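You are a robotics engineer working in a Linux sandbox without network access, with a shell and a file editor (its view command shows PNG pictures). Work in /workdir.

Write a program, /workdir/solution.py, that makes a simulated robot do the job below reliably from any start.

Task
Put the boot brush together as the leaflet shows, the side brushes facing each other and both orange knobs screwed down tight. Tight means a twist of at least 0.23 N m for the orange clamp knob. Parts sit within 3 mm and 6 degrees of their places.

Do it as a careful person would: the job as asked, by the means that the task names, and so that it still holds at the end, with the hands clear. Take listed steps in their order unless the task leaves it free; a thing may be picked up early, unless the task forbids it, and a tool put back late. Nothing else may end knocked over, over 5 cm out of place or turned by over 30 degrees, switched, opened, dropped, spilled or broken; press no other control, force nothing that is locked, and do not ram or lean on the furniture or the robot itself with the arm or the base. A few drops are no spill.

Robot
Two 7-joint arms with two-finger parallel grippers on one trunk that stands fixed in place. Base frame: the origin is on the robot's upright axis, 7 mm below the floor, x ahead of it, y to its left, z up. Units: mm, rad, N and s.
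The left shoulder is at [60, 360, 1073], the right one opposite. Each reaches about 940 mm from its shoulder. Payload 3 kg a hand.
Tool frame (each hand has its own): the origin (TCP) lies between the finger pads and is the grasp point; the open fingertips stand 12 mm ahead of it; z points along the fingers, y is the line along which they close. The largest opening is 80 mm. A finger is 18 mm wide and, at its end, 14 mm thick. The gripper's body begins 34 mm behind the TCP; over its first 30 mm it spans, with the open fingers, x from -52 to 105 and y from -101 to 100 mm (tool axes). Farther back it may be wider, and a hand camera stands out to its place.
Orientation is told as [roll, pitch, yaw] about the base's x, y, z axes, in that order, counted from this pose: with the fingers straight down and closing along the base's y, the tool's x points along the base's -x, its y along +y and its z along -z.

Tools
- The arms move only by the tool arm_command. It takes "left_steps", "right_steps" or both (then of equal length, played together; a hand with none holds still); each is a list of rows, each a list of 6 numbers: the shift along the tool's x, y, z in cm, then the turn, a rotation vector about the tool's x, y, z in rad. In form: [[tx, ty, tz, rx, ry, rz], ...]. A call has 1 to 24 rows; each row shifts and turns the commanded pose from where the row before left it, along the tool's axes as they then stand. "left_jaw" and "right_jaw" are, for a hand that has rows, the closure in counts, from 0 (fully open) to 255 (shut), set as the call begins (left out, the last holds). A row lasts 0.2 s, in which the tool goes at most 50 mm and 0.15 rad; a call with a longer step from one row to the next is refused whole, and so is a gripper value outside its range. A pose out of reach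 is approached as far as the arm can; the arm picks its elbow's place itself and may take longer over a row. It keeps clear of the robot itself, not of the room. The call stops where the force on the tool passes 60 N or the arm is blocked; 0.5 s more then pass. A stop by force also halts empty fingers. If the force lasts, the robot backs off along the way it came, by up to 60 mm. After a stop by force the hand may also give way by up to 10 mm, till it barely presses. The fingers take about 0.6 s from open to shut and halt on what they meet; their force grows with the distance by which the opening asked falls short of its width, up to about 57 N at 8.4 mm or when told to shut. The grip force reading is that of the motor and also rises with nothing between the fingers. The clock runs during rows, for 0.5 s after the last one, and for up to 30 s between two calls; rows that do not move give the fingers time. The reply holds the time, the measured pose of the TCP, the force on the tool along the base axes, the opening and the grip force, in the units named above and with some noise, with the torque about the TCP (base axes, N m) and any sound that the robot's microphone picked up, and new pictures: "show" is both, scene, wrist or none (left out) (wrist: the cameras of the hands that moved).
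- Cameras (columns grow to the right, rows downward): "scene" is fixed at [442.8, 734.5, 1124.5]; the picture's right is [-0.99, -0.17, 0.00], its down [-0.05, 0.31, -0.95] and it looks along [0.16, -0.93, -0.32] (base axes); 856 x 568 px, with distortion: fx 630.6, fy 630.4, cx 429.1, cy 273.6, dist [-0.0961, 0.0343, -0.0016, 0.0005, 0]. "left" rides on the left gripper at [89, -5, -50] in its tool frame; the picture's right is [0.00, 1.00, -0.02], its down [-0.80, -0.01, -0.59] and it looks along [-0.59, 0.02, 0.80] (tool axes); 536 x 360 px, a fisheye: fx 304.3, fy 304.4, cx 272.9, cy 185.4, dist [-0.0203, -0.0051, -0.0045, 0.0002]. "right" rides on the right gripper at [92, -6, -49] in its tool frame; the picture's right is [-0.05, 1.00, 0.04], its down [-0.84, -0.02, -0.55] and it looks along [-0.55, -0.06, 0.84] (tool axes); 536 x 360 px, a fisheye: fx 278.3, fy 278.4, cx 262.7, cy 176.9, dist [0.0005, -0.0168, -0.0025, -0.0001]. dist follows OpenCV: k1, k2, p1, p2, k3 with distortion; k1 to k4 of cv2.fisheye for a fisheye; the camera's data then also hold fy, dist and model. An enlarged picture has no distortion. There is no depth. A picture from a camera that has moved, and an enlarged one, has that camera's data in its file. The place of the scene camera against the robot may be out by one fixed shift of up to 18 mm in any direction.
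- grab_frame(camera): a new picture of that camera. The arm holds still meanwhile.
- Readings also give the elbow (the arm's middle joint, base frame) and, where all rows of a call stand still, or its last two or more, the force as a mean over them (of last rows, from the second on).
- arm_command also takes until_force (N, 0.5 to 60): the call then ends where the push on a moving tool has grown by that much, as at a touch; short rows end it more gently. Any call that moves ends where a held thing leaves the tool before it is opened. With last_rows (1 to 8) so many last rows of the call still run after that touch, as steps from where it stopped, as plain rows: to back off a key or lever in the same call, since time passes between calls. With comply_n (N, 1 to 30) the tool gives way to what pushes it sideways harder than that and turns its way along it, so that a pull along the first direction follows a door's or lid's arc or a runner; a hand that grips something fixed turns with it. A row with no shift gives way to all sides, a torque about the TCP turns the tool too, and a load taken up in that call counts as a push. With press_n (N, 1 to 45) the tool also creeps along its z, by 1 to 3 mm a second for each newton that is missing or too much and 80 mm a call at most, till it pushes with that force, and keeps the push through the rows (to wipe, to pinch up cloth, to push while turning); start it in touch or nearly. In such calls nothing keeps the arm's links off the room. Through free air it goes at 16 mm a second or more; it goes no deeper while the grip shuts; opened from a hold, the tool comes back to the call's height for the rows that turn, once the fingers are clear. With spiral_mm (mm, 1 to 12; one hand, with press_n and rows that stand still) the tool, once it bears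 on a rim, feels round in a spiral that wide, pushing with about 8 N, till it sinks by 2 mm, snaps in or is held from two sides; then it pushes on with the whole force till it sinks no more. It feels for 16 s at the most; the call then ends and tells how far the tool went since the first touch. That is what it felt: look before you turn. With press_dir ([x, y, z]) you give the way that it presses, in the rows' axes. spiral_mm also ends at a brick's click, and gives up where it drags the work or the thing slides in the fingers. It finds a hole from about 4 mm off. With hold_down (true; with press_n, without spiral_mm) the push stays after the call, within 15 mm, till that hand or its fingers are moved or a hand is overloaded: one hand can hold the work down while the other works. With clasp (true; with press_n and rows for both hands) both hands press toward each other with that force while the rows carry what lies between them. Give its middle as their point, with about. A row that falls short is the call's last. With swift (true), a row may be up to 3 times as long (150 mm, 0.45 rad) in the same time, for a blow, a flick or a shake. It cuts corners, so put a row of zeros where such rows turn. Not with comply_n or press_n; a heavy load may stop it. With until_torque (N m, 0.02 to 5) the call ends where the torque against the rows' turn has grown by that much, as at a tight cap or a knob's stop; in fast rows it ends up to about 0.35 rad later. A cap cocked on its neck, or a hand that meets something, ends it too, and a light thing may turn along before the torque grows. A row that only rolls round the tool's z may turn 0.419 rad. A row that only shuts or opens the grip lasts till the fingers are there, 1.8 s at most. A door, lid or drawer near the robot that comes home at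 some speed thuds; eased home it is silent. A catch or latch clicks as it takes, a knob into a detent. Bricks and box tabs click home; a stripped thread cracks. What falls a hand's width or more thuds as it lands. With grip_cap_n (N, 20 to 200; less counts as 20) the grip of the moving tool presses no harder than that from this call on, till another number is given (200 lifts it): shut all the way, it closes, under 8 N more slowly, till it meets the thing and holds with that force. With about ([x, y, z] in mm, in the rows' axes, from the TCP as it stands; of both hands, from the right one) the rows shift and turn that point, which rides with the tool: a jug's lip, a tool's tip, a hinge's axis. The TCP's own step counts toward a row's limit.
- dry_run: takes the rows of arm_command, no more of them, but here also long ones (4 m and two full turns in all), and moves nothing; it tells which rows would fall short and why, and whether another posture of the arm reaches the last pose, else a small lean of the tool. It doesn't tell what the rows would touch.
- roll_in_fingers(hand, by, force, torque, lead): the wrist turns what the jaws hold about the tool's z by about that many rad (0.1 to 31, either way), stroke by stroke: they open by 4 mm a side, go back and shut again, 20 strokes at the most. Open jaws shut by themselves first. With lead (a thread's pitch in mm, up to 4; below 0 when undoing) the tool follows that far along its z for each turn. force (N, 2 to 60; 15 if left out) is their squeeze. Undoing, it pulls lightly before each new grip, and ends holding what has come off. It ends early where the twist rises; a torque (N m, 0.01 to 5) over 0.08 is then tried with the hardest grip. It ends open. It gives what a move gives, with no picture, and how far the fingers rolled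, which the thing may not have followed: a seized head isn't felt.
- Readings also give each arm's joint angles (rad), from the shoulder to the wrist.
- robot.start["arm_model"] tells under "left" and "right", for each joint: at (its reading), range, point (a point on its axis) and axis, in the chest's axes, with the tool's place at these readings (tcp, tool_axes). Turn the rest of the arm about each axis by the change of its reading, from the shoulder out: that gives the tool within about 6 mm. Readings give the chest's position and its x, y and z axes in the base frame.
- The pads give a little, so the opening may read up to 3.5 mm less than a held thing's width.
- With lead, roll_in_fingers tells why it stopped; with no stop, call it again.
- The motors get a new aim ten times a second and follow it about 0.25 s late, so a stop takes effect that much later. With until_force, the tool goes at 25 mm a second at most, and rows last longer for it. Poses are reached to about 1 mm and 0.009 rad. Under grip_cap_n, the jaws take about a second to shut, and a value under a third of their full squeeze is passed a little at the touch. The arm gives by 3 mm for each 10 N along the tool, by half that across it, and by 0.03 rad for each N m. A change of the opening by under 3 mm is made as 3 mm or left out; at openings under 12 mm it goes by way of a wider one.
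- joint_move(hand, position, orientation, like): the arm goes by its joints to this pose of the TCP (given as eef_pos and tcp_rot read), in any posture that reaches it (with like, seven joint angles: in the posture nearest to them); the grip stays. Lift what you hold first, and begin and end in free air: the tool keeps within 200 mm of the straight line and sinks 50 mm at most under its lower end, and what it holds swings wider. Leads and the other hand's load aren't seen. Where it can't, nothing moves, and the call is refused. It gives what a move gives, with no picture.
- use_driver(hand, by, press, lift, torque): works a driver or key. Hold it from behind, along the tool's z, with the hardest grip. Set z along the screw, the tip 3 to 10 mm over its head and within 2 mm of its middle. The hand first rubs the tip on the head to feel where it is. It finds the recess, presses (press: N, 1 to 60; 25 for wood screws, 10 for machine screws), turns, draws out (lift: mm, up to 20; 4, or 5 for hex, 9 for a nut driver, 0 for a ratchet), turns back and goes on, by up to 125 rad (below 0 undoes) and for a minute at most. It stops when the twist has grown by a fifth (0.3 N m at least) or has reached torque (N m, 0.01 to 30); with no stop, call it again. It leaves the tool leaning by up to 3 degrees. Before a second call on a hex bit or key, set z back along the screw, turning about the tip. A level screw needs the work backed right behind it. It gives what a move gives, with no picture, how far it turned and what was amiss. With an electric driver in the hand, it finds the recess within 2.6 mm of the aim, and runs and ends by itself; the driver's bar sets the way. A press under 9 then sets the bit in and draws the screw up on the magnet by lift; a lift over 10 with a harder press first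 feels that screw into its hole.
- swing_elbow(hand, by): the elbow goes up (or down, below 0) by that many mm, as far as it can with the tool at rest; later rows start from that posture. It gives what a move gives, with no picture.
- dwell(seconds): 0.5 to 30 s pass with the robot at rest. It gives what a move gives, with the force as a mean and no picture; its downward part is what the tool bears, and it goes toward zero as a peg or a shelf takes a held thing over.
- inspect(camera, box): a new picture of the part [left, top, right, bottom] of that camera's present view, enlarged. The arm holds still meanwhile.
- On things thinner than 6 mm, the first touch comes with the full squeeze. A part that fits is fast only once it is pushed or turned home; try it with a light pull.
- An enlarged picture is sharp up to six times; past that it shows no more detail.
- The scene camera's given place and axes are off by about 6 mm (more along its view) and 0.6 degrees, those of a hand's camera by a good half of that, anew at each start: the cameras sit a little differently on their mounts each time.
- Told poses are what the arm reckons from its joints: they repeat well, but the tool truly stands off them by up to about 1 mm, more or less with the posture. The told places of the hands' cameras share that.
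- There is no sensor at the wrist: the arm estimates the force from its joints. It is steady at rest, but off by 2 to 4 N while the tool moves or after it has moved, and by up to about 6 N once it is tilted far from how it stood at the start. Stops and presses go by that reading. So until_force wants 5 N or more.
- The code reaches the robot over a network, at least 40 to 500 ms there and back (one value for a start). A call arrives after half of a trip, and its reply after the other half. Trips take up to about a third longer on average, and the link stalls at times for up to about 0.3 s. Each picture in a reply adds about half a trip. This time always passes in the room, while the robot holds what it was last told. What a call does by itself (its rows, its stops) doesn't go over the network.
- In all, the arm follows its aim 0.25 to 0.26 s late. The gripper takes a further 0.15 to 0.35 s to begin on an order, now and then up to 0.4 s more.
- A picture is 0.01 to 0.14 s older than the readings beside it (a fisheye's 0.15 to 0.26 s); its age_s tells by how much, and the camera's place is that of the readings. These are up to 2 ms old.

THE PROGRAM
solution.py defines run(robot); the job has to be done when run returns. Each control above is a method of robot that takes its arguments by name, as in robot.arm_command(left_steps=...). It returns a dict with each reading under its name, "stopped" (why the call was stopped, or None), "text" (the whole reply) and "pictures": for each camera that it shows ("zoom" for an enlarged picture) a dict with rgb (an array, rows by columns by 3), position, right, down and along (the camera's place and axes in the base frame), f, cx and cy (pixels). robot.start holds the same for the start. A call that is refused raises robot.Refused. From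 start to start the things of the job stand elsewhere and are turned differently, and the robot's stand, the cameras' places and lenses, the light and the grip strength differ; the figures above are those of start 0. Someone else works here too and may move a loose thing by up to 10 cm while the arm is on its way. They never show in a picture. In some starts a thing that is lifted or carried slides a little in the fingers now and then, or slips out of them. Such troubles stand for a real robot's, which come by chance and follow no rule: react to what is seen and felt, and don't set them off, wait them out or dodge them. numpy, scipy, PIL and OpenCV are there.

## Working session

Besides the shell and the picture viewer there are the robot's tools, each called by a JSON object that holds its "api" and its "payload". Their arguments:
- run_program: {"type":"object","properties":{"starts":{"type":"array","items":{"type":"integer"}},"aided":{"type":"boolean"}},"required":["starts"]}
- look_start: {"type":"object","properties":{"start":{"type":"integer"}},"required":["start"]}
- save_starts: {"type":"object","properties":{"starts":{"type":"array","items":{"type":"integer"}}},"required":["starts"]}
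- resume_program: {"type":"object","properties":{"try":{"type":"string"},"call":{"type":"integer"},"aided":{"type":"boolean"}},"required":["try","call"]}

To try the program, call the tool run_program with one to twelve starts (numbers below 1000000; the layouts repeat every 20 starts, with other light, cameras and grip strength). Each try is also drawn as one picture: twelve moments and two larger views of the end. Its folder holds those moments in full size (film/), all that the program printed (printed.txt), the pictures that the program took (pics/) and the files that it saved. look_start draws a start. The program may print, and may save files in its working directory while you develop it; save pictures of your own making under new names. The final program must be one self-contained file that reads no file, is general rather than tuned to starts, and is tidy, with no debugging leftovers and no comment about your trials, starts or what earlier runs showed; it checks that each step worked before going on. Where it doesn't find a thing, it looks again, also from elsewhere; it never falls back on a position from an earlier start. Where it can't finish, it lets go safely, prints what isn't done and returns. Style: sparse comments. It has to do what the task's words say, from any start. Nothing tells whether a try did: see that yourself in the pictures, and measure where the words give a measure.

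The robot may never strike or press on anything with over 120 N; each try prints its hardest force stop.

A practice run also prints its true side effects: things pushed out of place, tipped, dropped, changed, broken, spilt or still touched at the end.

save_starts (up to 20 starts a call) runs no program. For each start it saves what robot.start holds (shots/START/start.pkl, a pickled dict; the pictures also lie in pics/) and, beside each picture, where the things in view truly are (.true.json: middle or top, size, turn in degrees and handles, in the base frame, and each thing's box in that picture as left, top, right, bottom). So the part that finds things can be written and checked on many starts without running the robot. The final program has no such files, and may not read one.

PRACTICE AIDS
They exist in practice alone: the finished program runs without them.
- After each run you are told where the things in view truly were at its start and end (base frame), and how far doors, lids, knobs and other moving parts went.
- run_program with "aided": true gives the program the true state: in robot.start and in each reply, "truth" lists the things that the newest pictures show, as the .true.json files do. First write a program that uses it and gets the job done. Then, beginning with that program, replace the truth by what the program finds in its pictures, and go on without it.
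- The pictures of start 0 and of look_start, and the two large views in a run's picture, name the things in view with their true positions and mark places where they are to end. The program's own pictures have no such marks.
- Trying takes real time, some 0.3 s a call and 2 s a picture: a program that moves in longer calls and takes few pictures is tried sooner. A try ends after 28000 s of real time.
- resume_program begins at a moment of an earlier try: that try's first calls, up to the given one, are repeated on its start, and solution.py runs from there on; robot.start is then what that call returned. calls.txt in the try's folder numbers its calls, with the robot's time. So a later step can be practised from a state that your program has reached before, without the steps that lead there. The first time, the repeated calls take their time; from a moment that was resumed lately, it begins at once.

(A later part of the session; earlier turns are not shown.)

{"api": "run_program", "payload": {"starts": [540,543,546,547,551,552,553,554,555,556,559,575]}}

```text
start 540: the program ran to its end; ended at 912 s after 461 calls; force stops 0; side effects: none; picture: runs/065_start540/film.png
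truly, at the start (base frame, mm): boot brush base middle [710.0, 14.0, 794.0], turned -10.0 degrees; flat tread brush middle [418.0, -134.0, 766.0], turned 88.0 degrees; black riser middle [612.0, -140.0, 768.0], turned -179.0 degrees; dark side brush middle [492.0, 99.0, 762.0], turned 97.0 degrees; flat tread brush middle [483.0, -203.0, 766.0], turned 76.0 degrees; black riser middle [747.0, -145.0, 768.0], turned -32.0 degrees; dark side brush middle [692.0, -247.0, 762.0], turned -1.0 degrees; orange clamp knob middle [497.0, 247.0, 755.0], turned -51.0 degrees; orange clamp knob middle [481.0, -33.0, 755.0], turned -58.0 degrees; silver stud middle [587.0, 364.0, 769.0], turned -84.0 degrees; red heel stud middle [582.0, 409.0, 772.0], turned -84.0 degrees; long stud block middle [580.0, 431.0, 756.0], turned -84.0 degrees; silver stud middle [578.0, 453.0, 769.0], turned -84.0 degrees; silver stud middle [573.0, 498.0, 769.0], turned -84.0 degrees
truly, at the end (base frame, mm): boot brush base middle [675.0, 32.0, 794.0], turned -13.0 degrees; flat tread brush middle [682.0, 63.0, 778.0], turned -13.0 degrees; black riser middle [587.0, 53.0, 779.0], turned -13.0 degrees; dark side brush middle [750.0, 14.0, 815.0], turned 167.0 degrees; flat tread brush middle [667.0, 2.0, 778.0], turned 167.0 degrees; black riser middle [762.0, 11.0, 779.0], turned -13.0 degrees; dark side brush middle [599.0, 51.0, 815.0], turned -13.0 degrees; orange clamp knob middle [587.0, 53.0, 838.0], turned -98.0 degrees; orange clamp knob middle [763.0, 11.0, 838.0], turned -100.0 degrees; red heel stud middle [582.0, 409.0, 772.0], turned -84.0 degrees; silver stud middle [578.0, 453.0, 769.0], turned -84.0 degrees; silver stud middle [587.0, 364.0, 769.0], turned -84.0 degrees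; silver stud middle [573.0, 498.0, 769.0], turned -84.0 degrees; long stud block middle [580.0, 431.0, 756.0], turned -84.0 degrees; short stud block middle [527.0, 614.0, 756.0], turned -112.0 degrees

start 543: the program ran to its end; ended at 1165 s after 516 calls; force stops 0; side effects: none; picture: runs/065_start543/film.png
truly, at the start (base frame, mm): boot brush base middle [612.0, -75.0, 793.0], turned -92.0 degrees; flat tread brush middle [410.0, -55.0, 764.0], turned 35.0 degrees; black riser middle [563.0, 85.0, 766.0], turned 112.0 degrees; dark side brush middle [695.0, 152.0, 761.0], turned 172.0 degrees; flat tread brush middle [469.0, -305.0, 764.0], turned -8.0 degrees; black riser middle [565.0, -262.0, 766.0], turned 6.0 degrees; dark side brush middle [633.0, -353.0, 761.0], turned 75.0 degrees; orange clamp knob middle [419.0, 147.0, 753.0], turned -14.0 degrees; orange clamp knob middle [410.0, -223.0, 753.0], turned -7.0 degrees; silver stud middle [482.0, 336.0, 767.0], turned -67.0 degrees; red heel stud middle [465.0, 377.0, 770.0], turned -67.0 degrees; boot brush leaflet middle [857.0, -66.0, 876.0], turned -89.0 degrees; long stud block middle [456.0, 398.0, 754.0], turned -67.0 degrees
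truly, at the end (base frame, mm): boot brush base middle [612.0, -74.0, 793.0], turned -91.0 degrees; flat tread brush middle [580.0, -73.0, 776.0], turned -91.0 degrees; black riser middle [610.0, -166.0, 777.0], turned 88.0 degrees; dark side brush middle [614.0, 4.0, 813.0], turned -91.0 degrees; flat tread brush middle [644.0, -75.0, 776.0], turned 89.0 degrees; black riser middle [614.0, 16.0, 777.0], turned 89.0 degrees; dark side brush middle [609.0, -153.0, 813.0], turned 89.0 degrees; orange clamp knob middle [614.0, 17.0, 836.0], turned -93.0 degrees; orange clamp knob middle [609.0, -165.0, 836.0], turned -43.0 degrees; red heel stud middle [465.0, 377.0, 770.0], turned -67.0 degrees; silver stud middle [447.0, 418.0, 767.0], turned -67.0 degrees; silver stud middle [430.0, 460.0, 767.0], turned -67.0 degrees; silver stud middle [482.0, 336.0, 767.0], turned -67.0 degrees; long stud block middle [456.0, 398.0, 754.0], turned -67.0 degrees; short stud block middle [524.0, 623.0, 767.0], turned -96.0 degrees
Looking again: the side brush slipped out of the fingers
Looking again: the side brush slipped out of the fingers

start 546: the program ran to its end; ended at 1055 s after 502 calls; force stops 0; side effects: none; picture: runs/065_start546/film.png
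truly, at the start (base frame, mm): boot brush base middle [743.0, -73.0, 786.0], turned -107.0 degrees; flat tread brush middle [582.0, -14.0, 758.0], turned 82.0 degrees; black riser middle [524.0, 156.0, 759.0], turned 149.0 degrees; dark side brush middle [558.0, -176.0, 754.0], turned -177.0 degrees; flat tread brush middle [734.0, 240.0, 758.0], turned -82.0 degrees; black riser middle [727.0, -262.0, 759.0], turned 9.0 degrees; dark side brush middle [839.0, -286.0, 754.0], turned 38.0 degrees; orange clamp knob middle [627.0, -206.0, 747.0], turned -94.0 degrees; orange clamp knob middle [639.0, -268.0, 747.0], turned -178.0 degrees; silver stud middle [569.0, 338.0, 761.0], turned -117.0 degrees; red heel stud middle [590.0, 378.0, 763.0], turned -117.0 degrees; silver stud middle [610.0, 418.0, 761.0], turned -117.0 degrees; long stud block middle [600.0, 398.0, 748.0], turned -117.0 degrees; silver stud middle [631.0, 458.0, 761.0], turned -117.0 degrees; short stud block middle [592.0, 588.0, 748.0], turned -91.0 degrees
truly, at the end (base frame, mm): boot brush base middle [743.0, -73.0, 786.0], turned -107.0 degrees; flat tread brush middle [712.0, -64.0, 769.0], turned 73.0 degrees; black riser middle [769.0, 14.0, 771.0], turned 73.0 degrees; dark side brush middle [765.0, 3.0, 807.0], turned -107.0 degrees; flat tread brush middle [773.0, -82.0, 769.0], turned -107.0 degrees; black riser middle [717.0, -160.0, 771.0], turned -107.0 degrees; dark side brush middle [720.0, -149.0, 807.0], turned 73.0 degrees; orange clamp knob middle [769.0, 14.0, 830.0], turned -146.0 degrees; orange clamp knob middle [716.0, -160.0, 830.0], turned -152.0 degrees; red heel stud middle [590.0, 378.0, 763.0], turned -117.0 degrees; silver stud middle [569.0, 338.0, 761.0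], turned -117.0 degrees; silver stud middle [610.0, 418.0, 761.0], turned -117.0 degrees; silver stud middle [631.0, 458.0, 761.0], turned -117.0 degrees; long stud block middle [600.0, 398.0, 748.0], turned -117.0 degrees; short stud block middle [592.0, 588.0, 748.0], turned -91.0 degrees
Looking again: the riser is not where it was

start 547: the program ran to its end; ended at 855 s after 448 calls; force stops 0; side effects: none; picture: runs/065_start547/film.png
truly, at the start (base frame, mm): boot brush base middle [676.0, -72.0, 789.0], turned 81.0 degrees; flat tread brush middle [496.0, 64.0, 762.0], turned -94.0 degrees; black riser middle [419.0, 0.0, 763.0], turned 25.0 degrees; dark side brush middle [520.0, -230.0, 758.0], turned -176.0 degrees; flat tread brush middle [657.0, 178.0, 762.0], turned 88.0 degrees; black riser middle [462.0, -104.0, 763.0], turned -64.0 degrees; dark side brush middle [428.0, -271.0, 758.0], turned 153.0 degrees; orange clamp knob middle [544.0, 193.0, 751.0], turned -165.0 degrees; orange clamp knob middle [646.0, -224.0, 751.0], turned 167.0 degrees; silver stud middle [509.0, 243.0, 765.0], turned -51.0 degrees; boot brush leaflet middle [929.0, -43.0, 871.0], turned -81.0 degrees; light switch rocker middle [1068.0, 125.0, 1246.0], turned to 7.0 degrees (shut -7.0, open 7.0); red heel stud middle [480.0, 278.0, 768.0], turned -51.0 degrees
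truly, at the end (base frame, mm): boot brush base middle [676.0, -72.0, 789.0], turned 81.0 degrees; flat tread brush middle [645.0, -67.0, 773.0], turned -99.0 degrees; black riser middle [662.0, -159.0, 774.0], turned 81.0 degrees; dark side brush middle [664.0, -147.0, 809.0], turned 82.0 degrees; flat tread brush middle [706.0, -77.0, 773.0], turned 81.0 degrees; black riser middle [689.0, 15.0, 774.0], turned -101.0 degrees; dark side brush middle [687.0, 3.0, 809.0], turned -99.0 degrees; orange clamp knob middle [689.0, 15.0, 832.0], turned -63.0 degrees; orange clamp knob middle [662.0, -160.0, 832.0], turned -98.0 degrees; silver stud middle [424.0, 348.0, 765.0], turned -51.0 degrees; silver stud middle [452.0, 313.0, 765.0], turned -51.0 degrees; red heel stud middle [480.0, 278.0, 768.0], turned -51.0 degrees; long stud block middle [466.0, 295.0, 752.0], turned -51.0 degrees; silver stud middle [509.0, 243.0, 765.0], turned -51.0 degrees; short stud block middle [445.0, 595.0, 765.0], turned -107.0 degrees
truly, parts that move: light switch rocker turns from -7 (shut) to 7 (open) degrees: 7 at the start, 7 to 7 on the way, 7 at the end

start 551: the program ran to its end; ended at 820 s after 408 calls; force stops 0; side effects: none; picture: runs/065_start551/film.png
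truly, at the start (base frame, mm): boot brush base middle [619.0, 22.0, 791.0], turned 160.0 degrees; flat tread brush middle [655.0, -190.0, 762.0], turned 9.0 degrees; black riser middle [505.0, 170.0, 763.0], turned 94.0 degrees; dark side brush middle [369.0, 140.0, 758.0], turned -179.0 degrees; flat tread brush middle [690.0, 238.0, 762.0], turned 78.0 degrees; black riser middle [433.0, -29.0, 763.0], turned -47.0 degrees; dark side brush middle [375.0, 313.0, 758.0], turned 9.0 degrees; orange clamp knob middle [576.0, 188.0, 751.0], turned -26.0 degrees; orange clamp knob middle [462.0, -190.0, 751.0], turned 53.0 degrees; silver stud middle [454.0, 387.0, 764.0], turned -67.0 degrees; red heel stud middle [436.0, 429.0, 767.0], turned -67.0 degrees; silver stud middle [419.0, 470.0, 764.0], turned -67.0 degrees; long stud block middle [427.0, 450.0, 751.0], turned -67.0 degrees; light switch rocker middle [1008.0, 275.0, 1245.0], turned to 7.0 degrees (shut -7.0, open 7.0); boot brush leaflet middle [883.0, 0.0, 865.0], turned -91.0 degrees; silver stud middle [401.0, 512.0, 764.0], turned -67.0 degrees
truly, at the end (base frame, mm): boot brush base middle [621.0, 25.0, 791.0], turned 157.0 degrees; flat tread brush middle [609.0, -6.0, 774.0], turned 157.0 degrees; black riser middle [534.0, 61.0, 775.0], turned 157.0 degrees; dark side brush middle [697.0, -7.0, 813.0], turned 158.0 degrees; flat tread brush middle [634.0, 55.0, 774.0], turned 157.0 degrees; black riser middle [709.0, -12.0, 775.0], turned -23.0 degrees; dark side brush middle [546.0, 56.0, 813.0], turned -23.0 degrees; orange clamp knob middle [709.0, -12.0, 837.0], turned -104.0 degrees; orange clamp knob middle [534.0, 61.0, 837.0], turned 74.0 degrees; red heel stud middle [436.0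, 429.0, 767.0], turned -67.0 degrees; silver stud middle [454.0, 387.0, 764.0], turned -67.0 degrees; silver stud middle [419.0, 470.0, 764.0], turned -67.0 degrees; long stud block middle [427.0, 450.0, 751.0], turned -67.0 degrees; silver stud middle [401.0, 512.0, 764.0], turned -67.0 degrees
truly, parts that move: light switch rocker turns from -7 (shut) to 7 (open) degrees: 7 at the start, 7 to 7 on the way, 7 at the end

start 552: the program ran to its end; ended at 1025 s after 519 calls; force stops 0; side effects: none; picture: runs/065_start552/film.png
truly, at the start (base frame, mm): boot brush base middle [672.0, 97.0, 788.0], turned -68.0 degrees; flat tread brush middle [635.0, 387.0, 761.0], turned -46.0 degrees; black riser middle [812.0, 139.0, 762.0], turned -2.0 degrees; dark side brush middle [492.0, 337.0, 757.0], turned 178.0 degrees; flat tread brush middle [640.0, -98.0, 761.0], turned -57.0 degrees; black riser middle [789.0, -186.0, 762.0], turned -135.0 degrees; dark side brush middle [484.0, -126.0, 757.0], turned -140.0 degrees; orange clamp knob middle [665.0, 259.0, 750.0], turned -45.0 degrees; orange clamp knob middle [749.0, -90.0, 750.0], turned 95.0 degrees; silver stud middle [555.0, 495.0, 764.0], turned -70.0 degrees; red heel stud middle [539.0, 537.0, 767.0], turned -70.0 degrees
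truly, at the end (base frame, mm): boot brush base middle [672.0, 97.0, 788.0], turned -67.0 degrees; flat tread brush middle [700.0, 109.0, 772.0], turned -67.0 degrees; black riser middle [638.0, 178.0, 773.0], turned -67.0 degrees; dark side brush middle [642.0, 167.0, 808.0], turned -67.0 degrees; flat tread brush middle [643.0, 85.0, 772.0], turned 113.0 degrees; black riser middle [705.0, 16.0, 773.0], turned -67.0 degrees; dark side brush middle [701.0, 27.0, 808.0], turned 112.0 degrees; orange clamp knob middle [638.0, 178.0, 831.0], turned 139.0 degrees; orange clamp knob middle [706.0, 15.0, 831.0], turned 174.0 degrees; silver stud middle [555.0, 495.0, 764.0], turned -70.0 degrees; red heel stud middle [539.0, 537.0, 767.0], turned -70.0 degrees; long stud block middle [531.0, 558.0, 751.0], turned -70.0 degrees
Looking again: stopped in row 2 (left hand): the force on the tool changed by as much as was asked; the commanded pose now lies on the row's line, as far along as the tool got

start 553: the program ran to its end; ended at 1057 s after 481 calls; force stops 0; side effects: none; picture: runs/065_start553/film.png
truly, at the start (base frame, mm): boot brush base middle [691.0, 9.0, 796.0], turned -124.0 degrees; flat tread brush middle [762.0, 230.0, 767.0], turned 179.0 degrees; black riser middle [561.0, 299.0, 768.0], turned -65.0 degrees; dark side brush middle [513.0, 127.0, 763.0], turned 76.0 degrees; flat tread brush middle [512.0, -70.0, 767.0], turned -44.0 degrees; black riser middle [539.0, -218.0, 768.0], turned -62.0 degrees; dark side brush middle [725.0, -226.0, 763.0], turned 7.0 degrees; orange clamp knob middle [632.0, 242.0, 756.0], turned -98.0 degrees; orange clamp knob middle [448.0, -180.0, 756.0], turned 150.0 degrees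; silver stud middle [523.0, 422.0, 770.0], turned -148.0 degrees; red heel stud middle [561.0, 446.0, 772.0], turned -148.0 degrees; silver stud middle [599.0, 470.0, 770.0], turned -148.0 degrees; long stud block middle [580.0, 458.0, 756.0], turned -148.0 degrees; silver stud middle [637.0, 494.0, 770.0], turned -148.0 degrees
truly, at the end (base frame, mm): boot brush base middle [692.0, 11.0, 796.0], turned -126.0 degrees; flat tread brush middle [666.0, 30.0, 779.0], turned -126.0 degrees; black riser middle [746.0, 87.0, 780.0], turned 51.0 degrees; dark side brush middle [738.0, 77.0, 817.0], turned -128.0 degrees; flat tread brush middle [719.0, -8.0, 779.0], turned 54.0 degrees; black riser middle [638.0, -65.0, 780.0], turned -126.0 degrees; dark side brush middle [645.0, -54.0, 817.0], turned 54.0 degrees; orange clamp knob middle [746.0, 87.0, 841.0], turned 122.0 degrees; orange clamp knob middle [637.0, -64.0, 841.0], turned -15.0 degrees; silver stud middle [523.0, 422.0, 770.0], turned -148.0 degrees; red heel stud middle [561.0, 446.0, 772.0], turned -148.0 degrees; silver stud middle [599.0, 470.0, 770.0], turned -148.0 degrees; long stud block middle [580.0, 458.0, 756.0], turned -148.0 degrees; silver stud middle [637.0, 494.0, 770.0], turned -148.0 degrees
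Looking again: the knob slipped out of the fingers

start 554: the program ran to its end; ended at 860 s after 419 calls; force stops 0; side effects: none; picture: runs/065_start554/film.png
truly, at the start (base frame, mm): boot brush base middle [571.0, 4.0, 792.0], turned -100.0 degrees; flat tread brush middle [635.0, -228.0, 763.0], turned 9.0 degrees; black riser middle [689.0, 65.0, 765.0], turned 75.0 degrees; dark side brush middle [442.0, -194.0, 759.0], turned 7.0 degrees; flat tread brush middle [561.0, 250.0, 763.0], turned -5.0 degrees; black riser middle [514.0, -214.0, 765.0], turned -105.0 degrees; dark side brush middle [394.0, 74.0, 759.0], turned -133.0 degrees; orange clamp knob middle [453.0, -63.0, 752.0], turned 76.0 degrees; orange clamp knob middle [709.0, -42.0, 752.0], turned 122.0 degrees; boot brush leaflet middle [868.0, -75.0, 877.0], turned -90.0 degrees; silver stud middle [468.0, 379.0, 766.0], turned -88.0 degrees; red heel stud middle [466.0, 424.0, 769.0], turned -88.0 degrees; silver stud middle [465.0, 469.0, 766.0], turned -88.0 degrees; long stud block middle [465.0, 447.0, 753.0], turned -88.0 degrees; silver stud middle [463.0, 514.0, 766.0], turned -88.0 degrees
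truly, at the end (base frame, mm): boot brush base middle [571.0, 5.0, 792.0], turned -100.0 degrees; flat tread brush middle [539.0, 10.0, 775.0], turned -100.0 degrees; black riser middle [555.0, -86.0, 776.0], turned 79.0 degrees; dark side brush middle [586.0, 82.0, 813.0], turned -100.0 degrees; flat tread brush middle [603.0, -1.0, 775.0], turned 79.0 degrees; black riser middle [587.0, 95.0, 776.0], turned -101.0 degrees; dark side brush middle [557.0, -73.0, 813.0], turned 80.0 degrees; orange clamp knob middle [588.0, 95.0, 836.0], turned -4.0 degrees; orange clamp knob middle [555.0, -86.0, 836.0], turned 135.0 degrees; red heel stud middle [466.0, 424.0, 769.0], turned -88.0 degrees; silver stud middle [468.0, 379.0, 766.0], turned -88.0 degrees; silver stud middle [465.0, 469.0, 766.0], turned -88.0 degrees; silver stud middle [463.0, 514.0, 766.0], turned -88.0 degrees; long stud block middle [465.0, 447.0, 753.0], turned -88.0 degrees; short stud block middle [420.0, 634.0, 753.0], turned -89.0 degrees
truly, parts that move: light switch rocker turns from -7 (shut) to 7 (open) degrees: 7 at the start, 7 to 7 on the way, 7 at the end

start 555: the program ran to its end; ended at 1173 s after 548 calls; force stops 0; side effects: none; picture: runs/065_start555/film.png
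truly, at the start (base frame, mm): boot brush base middle [768.0, -138.0, 791.0], turned 100.0 degrees; flat tread brush middle [570.0, 12.0, 762.0], turned -87.0 degrees; black riser middle [861.0, 49.0, 764.0], turned 0.0 degrees; dark side brush middle [721.0, 60.0, 758.0], turned -147.0 degrees; flat tread brush middle [565.0, -190.0, 762.0], turned 2.0 degrees; black riser middle [487.0, -309.0, 764.0], turned -96.0 degrees; dark side brush middle [761.0, -355.0, 758.0], turned 150.0 degrees; orange clamp knob middle [623.0, 131.0, 751.0], turned 147.0 degrees; orange clamp knob middle [502.0, -386.0, 751.0], turned -163.0 degrees; silver stud middle [588.0, 205.0, 765.0], turned -129.0 degrees; red heel stud middle [616.0, 239.0, 767.0], turned -129.0 degrees; long stud block middle [630.0, 257.0, 751.0], turned -129.0 degrees; silver stud middle [645.0, 274.0, 765.0], turned -129.0 degrees; silver stud middle [673.0, 309.0, 765.0], turned -129.0 degrees
truly, at the end (base frame, mm): boot brush base middle [767.0, -138.0, 791.0], turned 100.0 degrees; flat tread brush middle [800.0, -132.0, 774.0], turned -80.0 degrees; black riser middle [752.0, -45.0, 775.0], turned 100.0 degrees; dark side brush middle [781.0, -217.0, 812.0], turned 100.0 degrees; flat tread brush middle [735.0, -144.0, 774.0], turned 100.0 degrees; black riser middle [784.0, -230.0, 775.0], turned -79.0 degrees; dark side brush middle [753.0, -58.0, 812.0], turned -80.0 degrees; orange clamp knob middle [784.0, -230.0, 837.0], turned 76.0 degrees; orange clamp knob middle [751.0, -45.0, 837.0], turned 171.0 degrees; silver stud middle [645.0, 274.0, 765.0], turned -129.0 degrees; silver stud middle [673.0, 309.0, 765.0], turned -129.0 degrees; red heel stud middle [616.0, 239.0, 767.0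], turned -129.0 degrees; short stud block middle [674.0, 497.0, 751.0], turned -86.0 degrees; long stud block middle [630.0, 257.0, 751.0], turned -129.0 degrees; silver stud middle [588.0, 205.0, 765.0], turned -129.0 degrees
Looking again: the tread brush slipped out of the fingers
Looking again: the riser slipped out of the fingers

start 556: the program ran to its end; ended at 826 s after 434 calls; force stops 0; side effects: none; picture: runs/065_start556/film.png
truly, at the start (base frame, mm): boot brush base middle [675.0, -22.0, 784.0], turned 97.0 degrees; flat tread brush middle [767.0, 217.0, 757.0], turned 15.0 degrees; black riser middle [504.0, 39.0, 758.0], turned -151.0 degrees; dark side brush middle [576.0, 181.0, 753.0], turned -119.0 degrees; flat tread brush middle [717.0, -222.0, 757.0], turned 47.0 degrees; black riser middle [542.0, -255.0, 758.0], turned -104.0 degrees; dark side brush middle [491.0, -169.0, 753.0], turned -2.0 degrees; orange clamp knob middle [558.0, 287.0, 746.0], turned -116.0 degrees; orange clamp knob middle [823.0, -122.0, 746.0], turned -57.0 degrees; silver stud middle [474.0, 376.0, 760.0], turned -134.0 degrees; red heel stud middle [506.0, 408.0, 763.0], turned -134.0 degrees; silver stud middle [537.0, 440.0, 760.0], turned -134.0 degrees; long stud block middle [522.0, 424.0, 747.0], turned -134.0 degrees
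truly, at the end (base frame, mm): boot brush base middle [676.0, -24.0, 784.0], turned 96.0 degrees; flat tread brush middle [645.0, -27.0, 768.0], turned -84.0 degrees; black riser middle [684.0, -112.0, 769.0], turned -84.0 degrees; dark side brush middle [668.0, 52.0, 804.0], turned -84.0 degrees; flat tread brush middle [707.0, -21.0, 768.0], turned 96.0 degrees; black riser middle [666.0, 65.0, 769.0], turned -84.0 degrees; dark side brush middle [683.0, -101.0, 804.0], turned 96.0 degrees; orange clamp knob middle [667.0, 64.0, 827.0], turned -97.0 degrees; orange clamp knob middle [685.0, -112.0, 827.0], turned -45.0 degrees; red heel stud middle [506.0, 408.0, 763.0], turned -134.0 degrees; silver stud middle [474.0, 376.0, 760.0], turned -134.0 degrees; silver stud middle [537.0, 440.0, 760.0], turned -134.0 degrees; silver stud middle [569.0, 472.0, 760.0], turned -134.0 degrees; long stud block middle [522.0, 424.0, 747.0], turned -134.0 degrees; short stud block middle [579.0, 694.0, 760.0], turned -106.0 degrees
truly, parts that move: light switch rocker turns from -7 (shut) to 7 (open) degrees: 7 at the start, 7 to 7 on the way, 7 at the end

start 559: the program ran to its end; ended at 756 s after 386 calls; force stops 0; side effects: none; picture: runs/065_start559/film.png
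truly, at the start (base frame, mm): boot brush base middle [588.0, 92.0, 782.0], turned -95.0 degrees; flat tread brush middle [412.0, 167.0, 753.0], turned -43.0 degrees; black riser middle [414.0, 288.0, 754.0], turned 17.0 degrees; dark side brush middle [602.0, -120.0, 749.0], turned -7.0 degrees; flat tread brush middle [634.0, 317.0, 753.0], turned 173.0 degrees; black riser middle [385.0, -107.0, 754.0], turned -27.0 degrees; dark side brush middle [421.0, 27.0, 749.0], turned -30.0 degrees; orange clamp knob middle [506.0, 300.0, 741.0], turned 36.0 degrees; orange clamp knob middle [459.0, -139.0, 741.0], turned -15.0 degrees; silver stud middle [459.0, 406.0, 755.0], turned -93.0 degrees; red heel stud middle [461.0, 451.0, 758.0], turned -93.0 degrees; silver stud middle [463.0, 495.0, 755.0], turned -93.0 degrees; long stud block middle [462.0, 473.0, 742.0], turned -93.0 degrees; silver stud middle [466.0, 540.0, 755.0], turned -93.0 degrees; boot brush leaflet middle [843.0, 37.0, 876.0], turned -89.0 degrees
truly, at the end (base frame, mm): boot brush base middle [587.0, 91.0, 782.0], turned -96.0 degrees; flat tread brush middle [619.0, 88.0, 765.0], turned -96.0 degrees; black riser middle [596.0, 185.0, 766.0], turned -96.0 degrees; dark side brush middle [578.0, 10.0, 803.0], turned 84.0 degrees; flat tread brush middle [554.0, 95.0, 765.0], turned 84.0 degrees; black riser middle [577.0, -2.0, 766.0], turned 84.0 degrees; dark side brush middle [595.0, 172.0, 803.0], turned -96.0 degrees; orange clamp knob middle [577.0, -2.0, 827.0], turned 122.0 degrees; orange clamp knob middle [597.0, 185.0, 827.0], turned 69.0 degrees; red heel stud middle [461.0, 451.0, 758.0], turned -93.0 degrees; silver stud middle [459.0, 406.0, 755.0], turned -93.0 degrees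; silver stud middle [463.0, 495.0, 755.0], turned -93.0 degrees; long stud block middle [462.0, 473.0, 742.0], turned -93.0 degrees; silver stud middle [466.0, 540.0, 755.0], turned -93.0 degrees
truly, parts that move: light switch rocker turns from -7 (shut) to 7 (open) degrees: 7 at the start, 7 to 7 on the way, 7 at the end

start 575: the program ran to its end; ended at 966 s after 520 calls; force stops 0; side effects: none; picture: runs/065_start575/film.png
truly, at the start (base frame, mm): boot brush base middle [768.0, -138.0, 791.0], turned 100.0 degrees; flat tread brush middle [570.0, 12.0, 762.0], turned -87.0 degrees; black riser middle [861.0, 49.0, 764.0], turned 0.0 degrees; dark side brush middle [721.0, 60.0, 758.0], turned -147.0 degrees; flat tread brush middle [565.0, -190.0, 762.0], turned 2.0 degrees; black riser middle [487.0, -309.0, 764.0], turned -96.0 degrees; dark side brush middle [761.0, -355.0, 758.0], turned 150.0 degrees; orange clamp knob middle [623.0, 131.0, 751.0], turned 147.0 degrees; orange clamp knob middle [502.0, -386.0, 751.0], turned -163.0 degrees; silver stud middle [588.0, 205.0, 765.0], turned -129.0 degrees; red heel stud middle [616.0, 239.0, 767.0], turned -129.0 degrees; silver stud middle [645.0, 274.0, 765.0], turned -129.0 degrees; long stud block middle [630.0, 257.0, 751.0], turned -129.0 degrees
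truly, at the end (base frame, mm): boot brush base middle [768.0, -138.0, 791.0], turned 100.0 degrees; flat tread brush middle [801.0, -132.0, 774.0], turned 100.0 degrees; black riser middle [785.0, -230.0, 775.0], turned 101.0 degrees; dark side brush middle [783.0, -218.0, 812.0], turned 101.0 degrees; flat tread brush middle [736.0, -144.0, 774.0], turned 100.0 degrees; black riser middle [751.0, -45.0, 775.0], turned -80.0 degrees; dark side brush middle [754.0, -58.0, 812.0], turned -80.0 degrees; orange clamp knob middle [785.0, -230.0, 837.0], turned 66.0 degrees; orange clamp knob middle [751.0, -45.0, 837.0], turned 162.0 degrees; short stud block middle [674.0, 497.0, 751.0], turned -86.0 degrees; silver stud middle [673.0, 309.0, 765.0], turned -129.0 degrees; silver stud middle [645.0, 274.0, 765.0], turned -129.0 degrees; red heel stud middle [616.0, 239.0, 767.0], turned -129.0 degrees; long stud block middle [630.0, 257.0, 751.0], turned -129.0 degrees; silver stud middle [588.0, 205.0, 765.0], turned -129.0 degrees; orange nozzle middle [697.0, 704.0, 787.0], turned -97.0 degrees
Looking again: the side brush slipped out of the fingers
```

```bash
cd /workdir; rm -rf src_v5; cp -r src src_v5; cat tmp/solution_v5.py gauge2.py > solution.py && python3 -m py_compile solution.py
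```

```text
(no output)
```

{"api": "resume_program", "payload": {"try": "065_start555", "call": 548, "aided": true}}

```text
start 555: the program ran to its end; ended at 1475 s after 211 calls; force stops 0; side effects: none; picture: runs/066_start555/film.png
truly, at the start (base frame, mm): boot brush base middle [768.0, -138.0, 791.0], turned 100.0 degrees; flat tread brush middle [570.0, 12.0, 762.0], turned -87.0 degrees; black riser middle [861.0, 49.0, 764.0], turned 0.0 degrees; dark side brush middle [721.0, 60.0, 758.0], turned -147.0 degrees; flat tread brush middle [565.0, -190.0, 762.0], turned 2.0 degrees; black riser middle [487.0, -309.0, 764.0], turned -96.0 degrees; dark side brush middle [761.0, -355.0, 758.0], turned 150.0 degrees; orange clamp knob middle [623.0, 131.0, 751.0], turned 147.0 degrees; orange clamp knob middle [502.0, -386.0, 751.0], turned -163.0 degrees; silver stud middle [588.0, 205.0, 765.0], turned -129.0 degrees; red heel stud middle [616.0, 239.0, 767.0], turned -129.0 degrees; long stud block middle [630.0, 257.0, 751.0], turned -129.0 degrees; silver stud middle [645.0, 274.0, 765.0], turned -129.0 degrees; silver stud middle [673.0, 309.0, 765.0], turned -129.0 degrees
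truly, at the end (base frame, mm): boot brush base middle [768.0, -135.0, 791.0], turned 99.0 degrees; flat tread brush middle [800.0, -130.0, 774.0], turned -81.0 degrees; black riser middle [753.0, -42.0, 775.0], turned 99.0 degrees; dark side brush middle [781.0, -215.0, 812.0], turned 100.0 degrees; flat tread brush middle [735.0, -141.0, 774.0], turned 99.0 degrees; black riser middle [783.0, -228.0, 775.0], turned -80.0 degrees; dark side brush middle [754.0, -55.0, 812.0], turned -81.0 degrees; orange clamp knob middle [783.0, -228.0, 837.0], turned 70.0 degrees; orange clamp knob middle [752.0, -43.0, 837.0], turned 161.0 degrees; silver stud middle [645.0, 274.0, 765.0], turned -129.0 degrees; silver stud middle [673.0, 309.0, 765.0], turned -129.0 degrees; red heel stud middle [616.0, 239.0, 767.0], turned -129.0 degrees; short stud block middle [674.0, 497.0, 751.0], turned -86.0 degrees; long stud block middle [630.0, 257.0, 751.0], turned -129.0 degrees; silver stud middle [588.0, 205.0, 765.0], turned -129.0 degrees
right [ 784. -230.  837.] [(21, 1.0, 0.0), (36, -39.0, 0.0), (46, -28.0, 0.0), (56, -18.0, 0.0), (66, -8.0, 0.0), (76, 0.0, 0.0), (86, 6.0, 0.0)]
right [751. -46. 837.] [(21, 1.0, 0.0), (36, 320.0, 0.0), (46, 332.0, 0.0), (56, 342.0, 0.0), (66, -7.0, 1.0), (76, 2.0, 1.0), (86, 9.0, 1.0)]
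```

{"api": "resume_program", "payload": {"try": "065_start547", "call": 448, "aided": true}}

```text
start 547: the program ran to its end; ended at 1109 s after 211 calls; force stops 0; side effects: none; picture: runs/067_start547/film.png
truly, at the start (base frame, mm): boot brush base middle [676.0, -72.0, 789.0], turned 81.0 degrees; flat tread brush middle [496.0, 64.0, 762.0], turned -94.0 degrees; black riser middle [419.0, 0.0, 763.0], turned 25.0 degrees; dark side brush middle [520.0, -230.0, 758.0], turned -176.0 degrees; flat tread brush middle [657.0, 178.0, 762.0], turned 88.0 degrees; black riser middle [462.0, -104.0, 763.0], turned -64.0 degrees; dark side brush middle [428.0, -271.0, 758.0], turned 153.0 degrees; orange clamp knob middle [544.0, 193.0, 751.0], turned -165.0 degrees; orange clamp knob middle [646.0, -224.0, 751.0], turned 167.0 degrees; silver stud middle [509.0, 243.0, 765.0], turned -51.0 degrees; boot brush leaflet middle [929.0, -43.0, 871.0], turned -81.0 degrees; light switch rocker middle [1068.0, 125.0, 1246.0], turned to 7.0 degrees (shut -7.0, open 7.0); red heel stud middle [480.0, 278.0, 768.0], turned -51.0 degrees
truly, at the end (base frame, mm): boot brush base middle [676.0, -72.0, 789.0], turned 81.0 degrees; flat tread brush middle [645.0, -67.0, 773.0], turned -99.0 degrees; black riser middle [662.0, -159.0, 774.0], turned 81.0 degrees; dark side brush middle [664.0, -147.0, 809.0], turned 82.0 degrees; flat tread brush middle [706.0, -77.0, 773.0], turned 81.0 degrees; black riser middle [689.0, 15.0, 774.0], turned -101.0 degrees; dark side brush middle [687.0, 3.0, 809.0], turned -99.0 degrees; orange clamp knob middle [689.0, 15.0, 832.0], turned -65.0 degrees; orange clamp knob middle [662.0, -160.0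, 832.0], turned -106.0 degrees; silver stud middle [424.0, 348.0, 765.0], turned -51.0 degrees; silver stud middle [452.0, 313.0, 765.0], turned -51.0 degrees; red heel stud middle [480.0, 278.0, 768.0], turned -51.0 degrees; long stud block middle [466.0, 295.0, 752.0], turned -51.0 degrees; silver stud middle [509.0, 243.0, 765.0], turned -51.0 degrees; short stud block middle [445.0, 595.0, 765.0], turned -107.0 degrees
truly, parts that move: light switch rocker turns from -7 (shut) to 7 (open) degrees: 7 at the start, 7 to 7 on the way, 7 at the end
left [689.  15. 832.] [(21, 1.0, 0.0), (36, -39.0, 0.0), (46, -29.0, 0.0), (56, -19.0, 0.0), (66, -9.0, 0.0), (76, -1.0, 0.0), (86, 2.0, 0.0)]
right [ 662. -160.  832.] [(21, 1.0, 0.0), (36, -39.0, 0.0), (46, -29.0, 0.0), (56, -18.0, 0.0), (66, -8.0, 0.0), (76, 2.0, 0.0), (86, 8.0, 0.0)]
```

```bash
cd /workdir && python3 gp.py 066 067
```

```text
066_start555 r [ 784. -230.] first lag 0.28 tw 0.33 | again lag 0.55 tw 0.68 | free lag -0.08 tw 0.00 | F [-3.5 -2.8 -1.1]
066_start555 r [751. -46.] first lag 0.24 tw 0.29 | again lag 0.39 tw 0.45 | free lag -0.02 tw -0.10 | F [-0.5 -0.3 -1.5]
067_start547 l [689.  15.] first lag 0.24 tw 0.41 | again lag 0.43 tw 0.65 | free lag 0.01 tw 0.25 | F [ 1.1 -0.6 -1.1]
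067_start547 r [ 662. -160.] first lag 0.27 tw 0.22 | again lag 0.29 tw 0.49 | free lag -0.02 tw -0.04 | F [0.3 0.1 0.7]
```

View /workdir/tmp/gauge_066.png

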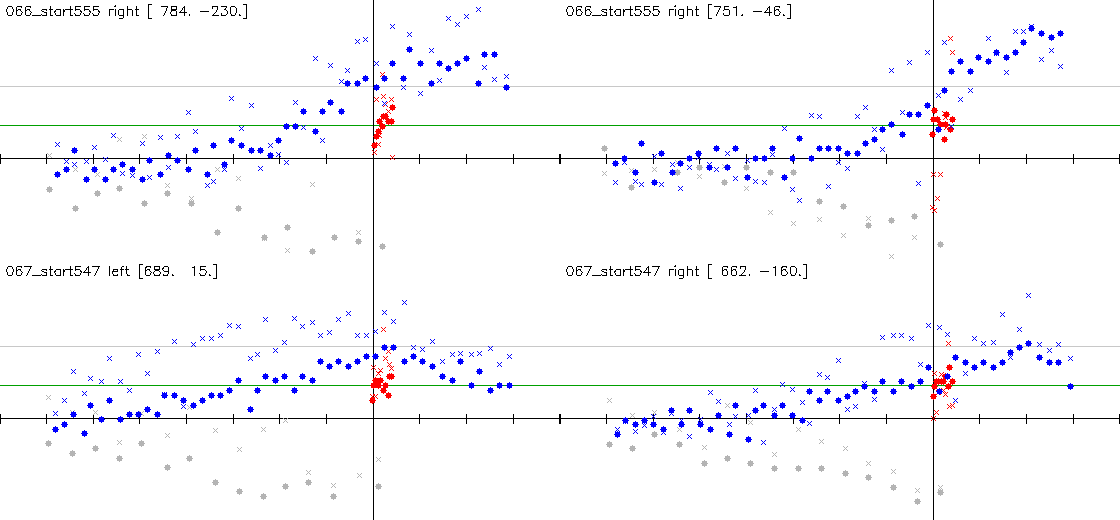

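```bash
cd /workdir; cat tmp/solution_v5.py gauge2.py | cmp - solution.py && echo gauge
```

```text
gauge
```

{"api": "resume_program", "payload": {"try": "065_start575", "call": 520, "aided": true}}

```text
start 575: the program ran to its end; ended at 1223 s after 211 calls; force stops 0; side effects: none; picture: runs/068_start575/film.png
truly, at the start (base frame, mm): boot brush base middle [768.0, -138.0, 791.0], turned 100.0 degrees; flat tread brush middle [570.0, 12.0, 762.0], turned -87.0 degrees; black riser middle [861.0, 49.0, 764.0], turned 0.0 degrees; dark side brush middle [721.0, 60.0, 758.0], turned -147.0 degrees; flat tread brush middle [565.0, -190.0, 762.0], turned 2.0 degrees; black riser middle [487.0, -309.0, 764.0], turned -96.0 degrees; dark side brush middle [761.0, -355.0, 758.0], turned 150.0 degrees; orange clamp knob middle [623.0, 131.0, 751.0], turned 147.0 degrees; orange clamp knob middle [502.0, -386.0, 751.0], turned -163.0 degrees; silver stud middle [588.0, 205.0, 765.0], turned -129.0 degrees; red heel stud middle [616.0, 239.0, 767.0], turned -129.0 degrees; silver stud middle [645.0, 274.0, 765.0], turned -129.0 degrees; long stud block middle [630.0, 257.0, 751.0], turned -129.0 degrees
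truly, at the end (base frame, mm): boot brush base middle [769.0, -139.0, 791.0], turned 100.0 degrees; flat tread brush middle [801.0, -133.0, 774.0], turned 100.0 degrees; black riser middle [785.0, -231.0, 775.0], turned 101.0 degrees; dark side brush middle [782.0, -219.0, 812.0], turned 100.0 degrees; flat tread brush middle [736.0, -145.0, 774.0], turned 100.0 degrees; black riser middle [752.0, -46.0, 775.0], turned -80.0 degrees; dark side brush middle [755.0, -59.0, 812.0], turned -80.0 degrees; orange clamp knob middle [785.0, -231.0, 836.0], turned 53.0 degrees; orange clamp knob middle [753.0, -46.0, 837.0], turned 148.0 degrees; short stud block middle [674.0, 497.0, 751.0], turned -86.0 degrees; silver stud middle [673.0, 309.0, 765.0], turned -129.0 degrees; silver stud middle [645.0, 274.0, 765.0], turned -129.0 degrees; red heel stud middle [616.0, 239.0, 767.0], turned -129.0 degrees; long stud block middle [630.0, 257.0, 751.0], turned -129.0 degrees; silver stud middle [588.0, 205.0, 765.0], turned -129.0 degrees; orange nozzle middle [697.0, 704.0, 787.0], turned -97.0 degrees
right [ 785. -230.  837.] [(21, 1.0, -1.0), (36, -40.0, 0.0), (46, -29.0, 0.0), (56, -18.0, 0.0), (66, -8.0, 0.0), (76, 3.0, 0.0), (86, 13.0, 0.0)]
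right [752. -46. 837.] [(21, 1.0, 0.0), (36, 321.0, 0.0), (46, 331.0, 0.0), (56, -18.0, 0.0), (66, -7.0, 0.0), (76, 3.0, 0.0), (86, 14.0, 0.0)]
```

{"api": "resume_program", "payload": {"try": "065_start554", "call": 419, "aided": true}}

```text
start 554: the program ran to its end; ended at 1136 s after 211 calls; force stops 0; side effects: none; picture: runs/069_start554/film.png
truly, at the start (base frame, mm): boot brush base middle [571.0, 4.0, 792.0], turned -100.0 degrees; flat tread brush middle [635.0, -228.0, 763.0], turned 9.0 degrees; black riser middle [689.0, 65.0, 765.0], turned 75.0 degrees; dark side brush middle [442.0, -194.0, 759.0], turned 7.0 degrees; flat tread brush middle [561.0, 250.0, 763.0], turned -5.0 degrees; black riser middle [514.0, -214.0, 765.0], turned -105.0 degrees; dark side brush middle [394.0, 74.0, 759.0], turned -133.0 degrees; orange clamp knob middle [453.0, -63.0, 752.0], turned 76.0 degrees; orange clamp knob middle [709.0, -42.0, 752.0], turned 122.0 degrees; boot brush leaflet middle [868.0, -75.0, 877.0], turned -90.0 degrees; silver stud middle [468.0, 379.0, 766.0], turned -88.0 degrees; red heel stud middle [466.0, 424.0, 769.0], turned -88.0 degrees; silver stud middle [465.0, 469.0, 766.0], turned -88.0 degrees; long stud block middle [465.0, 447.0, 753.0], turned -88.0 degrees; silver stud middle [463.0, 514.0, 766.0], turned -88.0 degrees
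truly, at the end (base frame, mm): boot brush base middle [571.0, 5.0, 792.0], turned -100.0 degrees; flat tread brush middle [540.0, 10.0, 775.0], turned -100.0 degrees; black riser middle [555.0, -85.0, 776.0], turned 79.0 degrees; dark side brush middle [586.0, 82.0, 813.0], turned -101.0 degrees; flat tread brush middle [603.0, -1.0, 775.0], turned 79.0 degrees; black riser middle [588.0, 96.0, 776.0], turned -101.0 degrees; dark side brush middle [557.0, -73.0, 813.0], turned 79.0 degrees; orange clamp knob middle [588.0, 95.0, 836.0], turned -13.0 degrees; orange clamp knob middle [555.0, -86.0, 836.0], turned 125.0 degrees; red heel stud middle [466.0, 424.0, 769.0], turned -88.0 degrees; silver stud middle [468.0, 379.0, 766.0], turned -88.0 degrees; silver stud middle [465.0, 469.0, 766.0], turned -88.0 degrees; silver stud middle [463.0, 514.0, 766.0], turned -88.0 degrees; long stud block middle [465.0, 447.0, 753.0], turned -88.0 degrees; short stud block middle [420.0, 634.0, 753.0], turned -89.0 degrees
truly, parts that move: light switch rocker turns from -7 (shut) to 7 (open) degrees: 7 at the start, 7 to 7 on the way, 7 at the end
left [588.  95. 836.] [(21, 1.0, 0.0), (36, -39.0, 0.0), (46, -29.0, 0.0), (56, -19.0, 0.0), (66, -8.0, 0.0), (76, 2.0, 0.0), (86, 9.0, 0.0)]
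right [555. -86. 836.] [(21, 1.0, 0.0), (36, -39.0, 0.0), (46, -29.0, 0.0), (56, -18.0, 0.0), (66, -8.0, 0.0), (76, 2.0, 0.0), (86, 10.0, 0.0)]
```

{"api": "resume_program", "payload": {"try": "065_start540", "call": 461, "aided": true}}

```text
start 540: the program ran to its end; ended at 1212 s after 211 calls; force stops 0; side effects: none; picture: runs/070_start540/film.png
truly, at the start (base frame, mm): boot brush base middle [710.0, 14.0, 794.0], turned -10.0 degrees; flat tread brush middle [418.0, -134.0, 766.0], turned 88.0 degrees; black riser middle [612.0, -140.0, 768.0], turned -179.0 degrees; dark side brush middle [492.0, 99.0, 762.0], turned 97.0 degrees; flat tread brush middle [483.0, -203.0, 766.0], turned 76.0 degrees; black riser middle [747.0, -145.0, 768.0], turned -32.0 degrees; dark side brush middle [692.0, -247.0, 762.0], turned -1.0 degrees; orange clamp knob middle [497.0, 247.0, 755.0], turned -51.0 degrees; orange clamp knob middle [481.0, -33.0, 755.0], turned -58.0 degrees; silver stud middle [587.0, 364.0, 769.0], turned -84.0 degrees; red heel stud middle [582.0, 409.0, 772.0], turned -84.0 degrees; long stud block middle [580.0, 431.0, 756.0], turned -84.0 degrees; silver stud middle [578.0, 453.0, 769.0], turned -84.0 degrees; silver stud middle [573.0, 498.0, 769.0], turned -84.0 degrees
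truly, at the end (base frame, mm): boot brush base middle [675.0, 32.0, 794.0], turned -14.0 degrees; flat tread brush middle [682.0, 62.0, 778.0], turned -14.0 degrees; black riser middle [587.0, 53.0, 779.0], turned -14.0 degrees; dark side brush middle [750.0, 14.0, 815.0], turned 166.0 degrees; flat tread brush middle [667.0, 2.0, 778.0], turned 166.0 degrees; black riser middle [762.0, 10.0, 779.0], turned -14.0 degrees; dark side brush middle [599.0, 51.0, 815.0], turned -14.0 degrees; orange clamp knob middle [587.0, 54.0, 838.0], turned -108.0 degrees; orange clamp knob middle [762.0, 10.0, 838.0], turned -108.0 degrees; red heel stud middle [582.0, 409.0, 772.0], turned -84.0 degrees; silver stud middle [578.0, 453.0, 769.0], turned -84.0 degrees; silver stud middle [587.0, 364.0, 769.0], turned -84.0 degrees; silver stud middle [573.0, 498.0, 769.0], turned -84.0 degrees; long stud block middle [580.0, 431.0, 756.0], turned -84.0 degrees; short stud block middle [527.0, 614.0, 756.0], turned -112.0 degrees
left [587.  53. 838.] [(21, 1.0, 0.0), (36, -39.0, 0.0), (46, -29.0, 0.0), (56, -18.0, 0.0), (66, -8.0, 0.0), (76, 2.0, 0.0), (86, 10.0, 1.0)]
left [763.  11. 838.] [(21, 1.0, 0.0), (36, -39.0, 0.0), (46, -29.0, 0.0), (56, -18.0, 0.0), (66, -8.0, 0.0), (76, 1.0, 0.0), (86, 8.0, 0.0)]
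```

{"api": "resume_program", "payload": {"try": "065_start543", "call": 516, "aided": true}}

```text
start 543: the program ran to its end; ended at 1494 s after 211 calls; force stops 0; side effects: none; picture: runs/071_start543/film.png
truly, at the start (base frame, mm): boot brush base middle [612.0, -75.0, 793.0], turned -92.0 degrees; flat tread brush middle [410.0, -55.0, 764.0], turned 35.0 degrees; black riser middle [563.0, 85.0, 766.0], turned 112.0 degrees; dark side brush middle [695.0, 152.0, 761.0], turned 172.0 degrees; flat tread brush middle [469.0, -305.0, 764.0], turned -8.0 degrees; black riser middle [565.0, -262.0, 766.0], turned 6.0 degrees; dark side brush middle [633.0, -353.0, 761.0], turned 75.0 degrees; orange clamp knob middle [419.0, 147.0, 753.0], turned -14.0 degrees; orange clamp knob middle [410.0, -223.0, 753.0], turned -7.0 degrees; silver stud middle [482.0, 336.0, 767.0], turned -67.0 degrees; red heel stud middle [465.0, 377.0, 770.0], turned -67.0 degrees; boot brush leaflet middle [857.0, -66.0, 876.0], turned -89.0 degrees; long stud block middle [456.0, 398.0, 754.0], turned -67.0 degrees
truly, at the end (base frame, mm): boot brush base middle [612.0, -74.0, 793.0], turned -92.0 degrees; flat tread brush middle [580.0, -73.0, 776.0], turned -92.0 degrees; black riser middle [610.0, -165.0, 777.0], turned 87.0 degrees; dark side brush middle [614.0, 5.0, 813.0], turned -92.0 degrees; flat tread brush middle [644.0, -75.0, 776.0], turned 88.0 degrees; black riser middle [615.0, 16.0, 777.0], turned 88.0 degrees; dark side brush middle [609.0, -153.0, 813.0], turned 88.0 degrees; orange clamp knob middle [614.0, 17.0, 836.0], turned -91.0 degrees; orange clamp knob middle [609.0, -165.0, 836.0], turned -46.0 degrees;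 red heel stud middle [465.0, 377.0, 770.0], turned -67.0 degrees; silver stud middle [447.0, 418.0, 767.0], turned -67.0 degrees; silver stud middle [430.0, 460.0, 767.0], turned -67.0 degrees; silver stud middle [482.0, 336.0, 767.0], turned -67.0 degrees; long stud block middle [456.0, 398.0, 754.0], turned -67.0 degrees; short stud block middle [524.0, 623.0, 767.0], turned -96.0 degrees
left [614.  17. 836.] [(21, 1.0, 0.0), (36, -39.0, 0.0), (46, -28.0, 0.0), (56, -18.0, 0.0), (66, -8.0, 0.0), (76, -4.0, 0.0), (86, -2.0, 0.0)]
right [ 609. -165.  836.] [(21, 1.0, 0.0), (36, -39.0, 0.0), (46, -28.0, 0.0), (56, -17.0, 0.0), (66, -7.0, 0.0), (76, 1.0, 0.0), (86, 3.0, 1.0)]
```

{"api": "resume_program", "payload": {"try": "065_start551", "call": 408, "aided": true}}

```text
start 551: the program ran to its end; ended at 1097 s after 211 calls; force stops 0; side effects: none; picture: runs/072_start551/film.png
truly, at the start (base frame, mm): boot brush base middle [619.0, 22.0, 791.0], turned 160.0 degrees; flat tread brush middle [655.0, -190.0, 762.0], turned 9.0 degrees; black riser middle [505.0, 170.0, 763.0], turned 94.0 degrees; dark side brush middle [369.0, 140.0, 758.0], turned -179.0 degrees; flat tread brush middle [690.0, 238.0, 762.0], turned 78.0 degrees; black riser middle [433.0, -29.0, 763.0], turned -47.0 degrees; dark side brush middle [375.0, 313.0, 758.0], turned 9.0 degrees; orange clamp knob middle [576.0, 188.0, 751.0], turned -26.0 degrees; orange clamp knob middle [462.0, -190.0, 751.0], turned 53.0 degrees; silver stud middle [454.0, 387.0, 764.0], turned -67.0 degrees; red heel stud middle [436.0, 429.0, 767.0], turned -67.0 degrees; silver stud middle [419.0, 470.0, 764.0], turned -67.0 degrees; long stud block middle [427.0, 450.0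, 751.0], turned -67.0 degrees; light switch rocker middle [1008.0, 275.0, 1245.0], turned to 7.0 degrees (shut -7.0, open 7.0); boot brush leaflet middle [883.0, 0.0, 865.0], turned -91.0 degrees; silver stud middle [401.0, 512.0, 764.0], turned -67.0 degrees
truly, at the end (base frame, mm): boot brush base middle [617.0, 26.0, 791.0], turned 134.0 degrees; flat tread brush middle [593.0, 2.0, 774.0], turned 134.0 degrees; black riser middle [552.0, 94.0, 775.0], turned 133.0 degrees; dark side brush middle [674.0, -33.0, 813.0], turned 134.0 degrees; flat tread brush middle [641.0, 48.0, 774.0], turned 134.0 degrees; black riser middle [682.0, -43.0, 775.0], turned -46.0 degrees; dark side brush middle [560.0, 84.0, 813.0], turned -46.0 degrees; orange clamp knob middle [683.0, -42.0, 837.0], turned -131.0 degrees; orange clamp knob middle [551.0, 94.0, 837.0], turned 49.0 degrees; red heel stud middle [436.0, 429.0, 767.0], turned -67.0 degrees; silver stud middle [454.0, 387.0, 764.0], turned -67.0 degrees; silver stud middle [419.0, 470.0, 764.0], turned -67.0 degrees; long stud block middle [427.0, 450.0, 751.0], turned -67.0 degrees; silver stud middle [401.0, 512.0, 764.0], turned -67.0 degrees
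truly, parts that move: light switch rocker turns from -7 (shut) to 7 (open) degrees: 7 at the start, 7 to 7 on the way, 7 at the end
right [709. -12. 837.] [(21, 2.0, 0.0), (36, -40.0, -1.0), (46, -28.0, -1.0), (56, -17.0, -1.0), (66, -7.0, 0.0), (76, 4.0, 3.0), (86, 15.0, 11.0)]
left [551.  93. 837.] [(21, 2.0, 1.0), (36, -40.0, -1.0), (46, -28.0, -1.0), (56, -18.0, -1.0), (66, -7.0, 1.0), (76, 3.0, 5.0), (86, 14.0, 12.0)]
```

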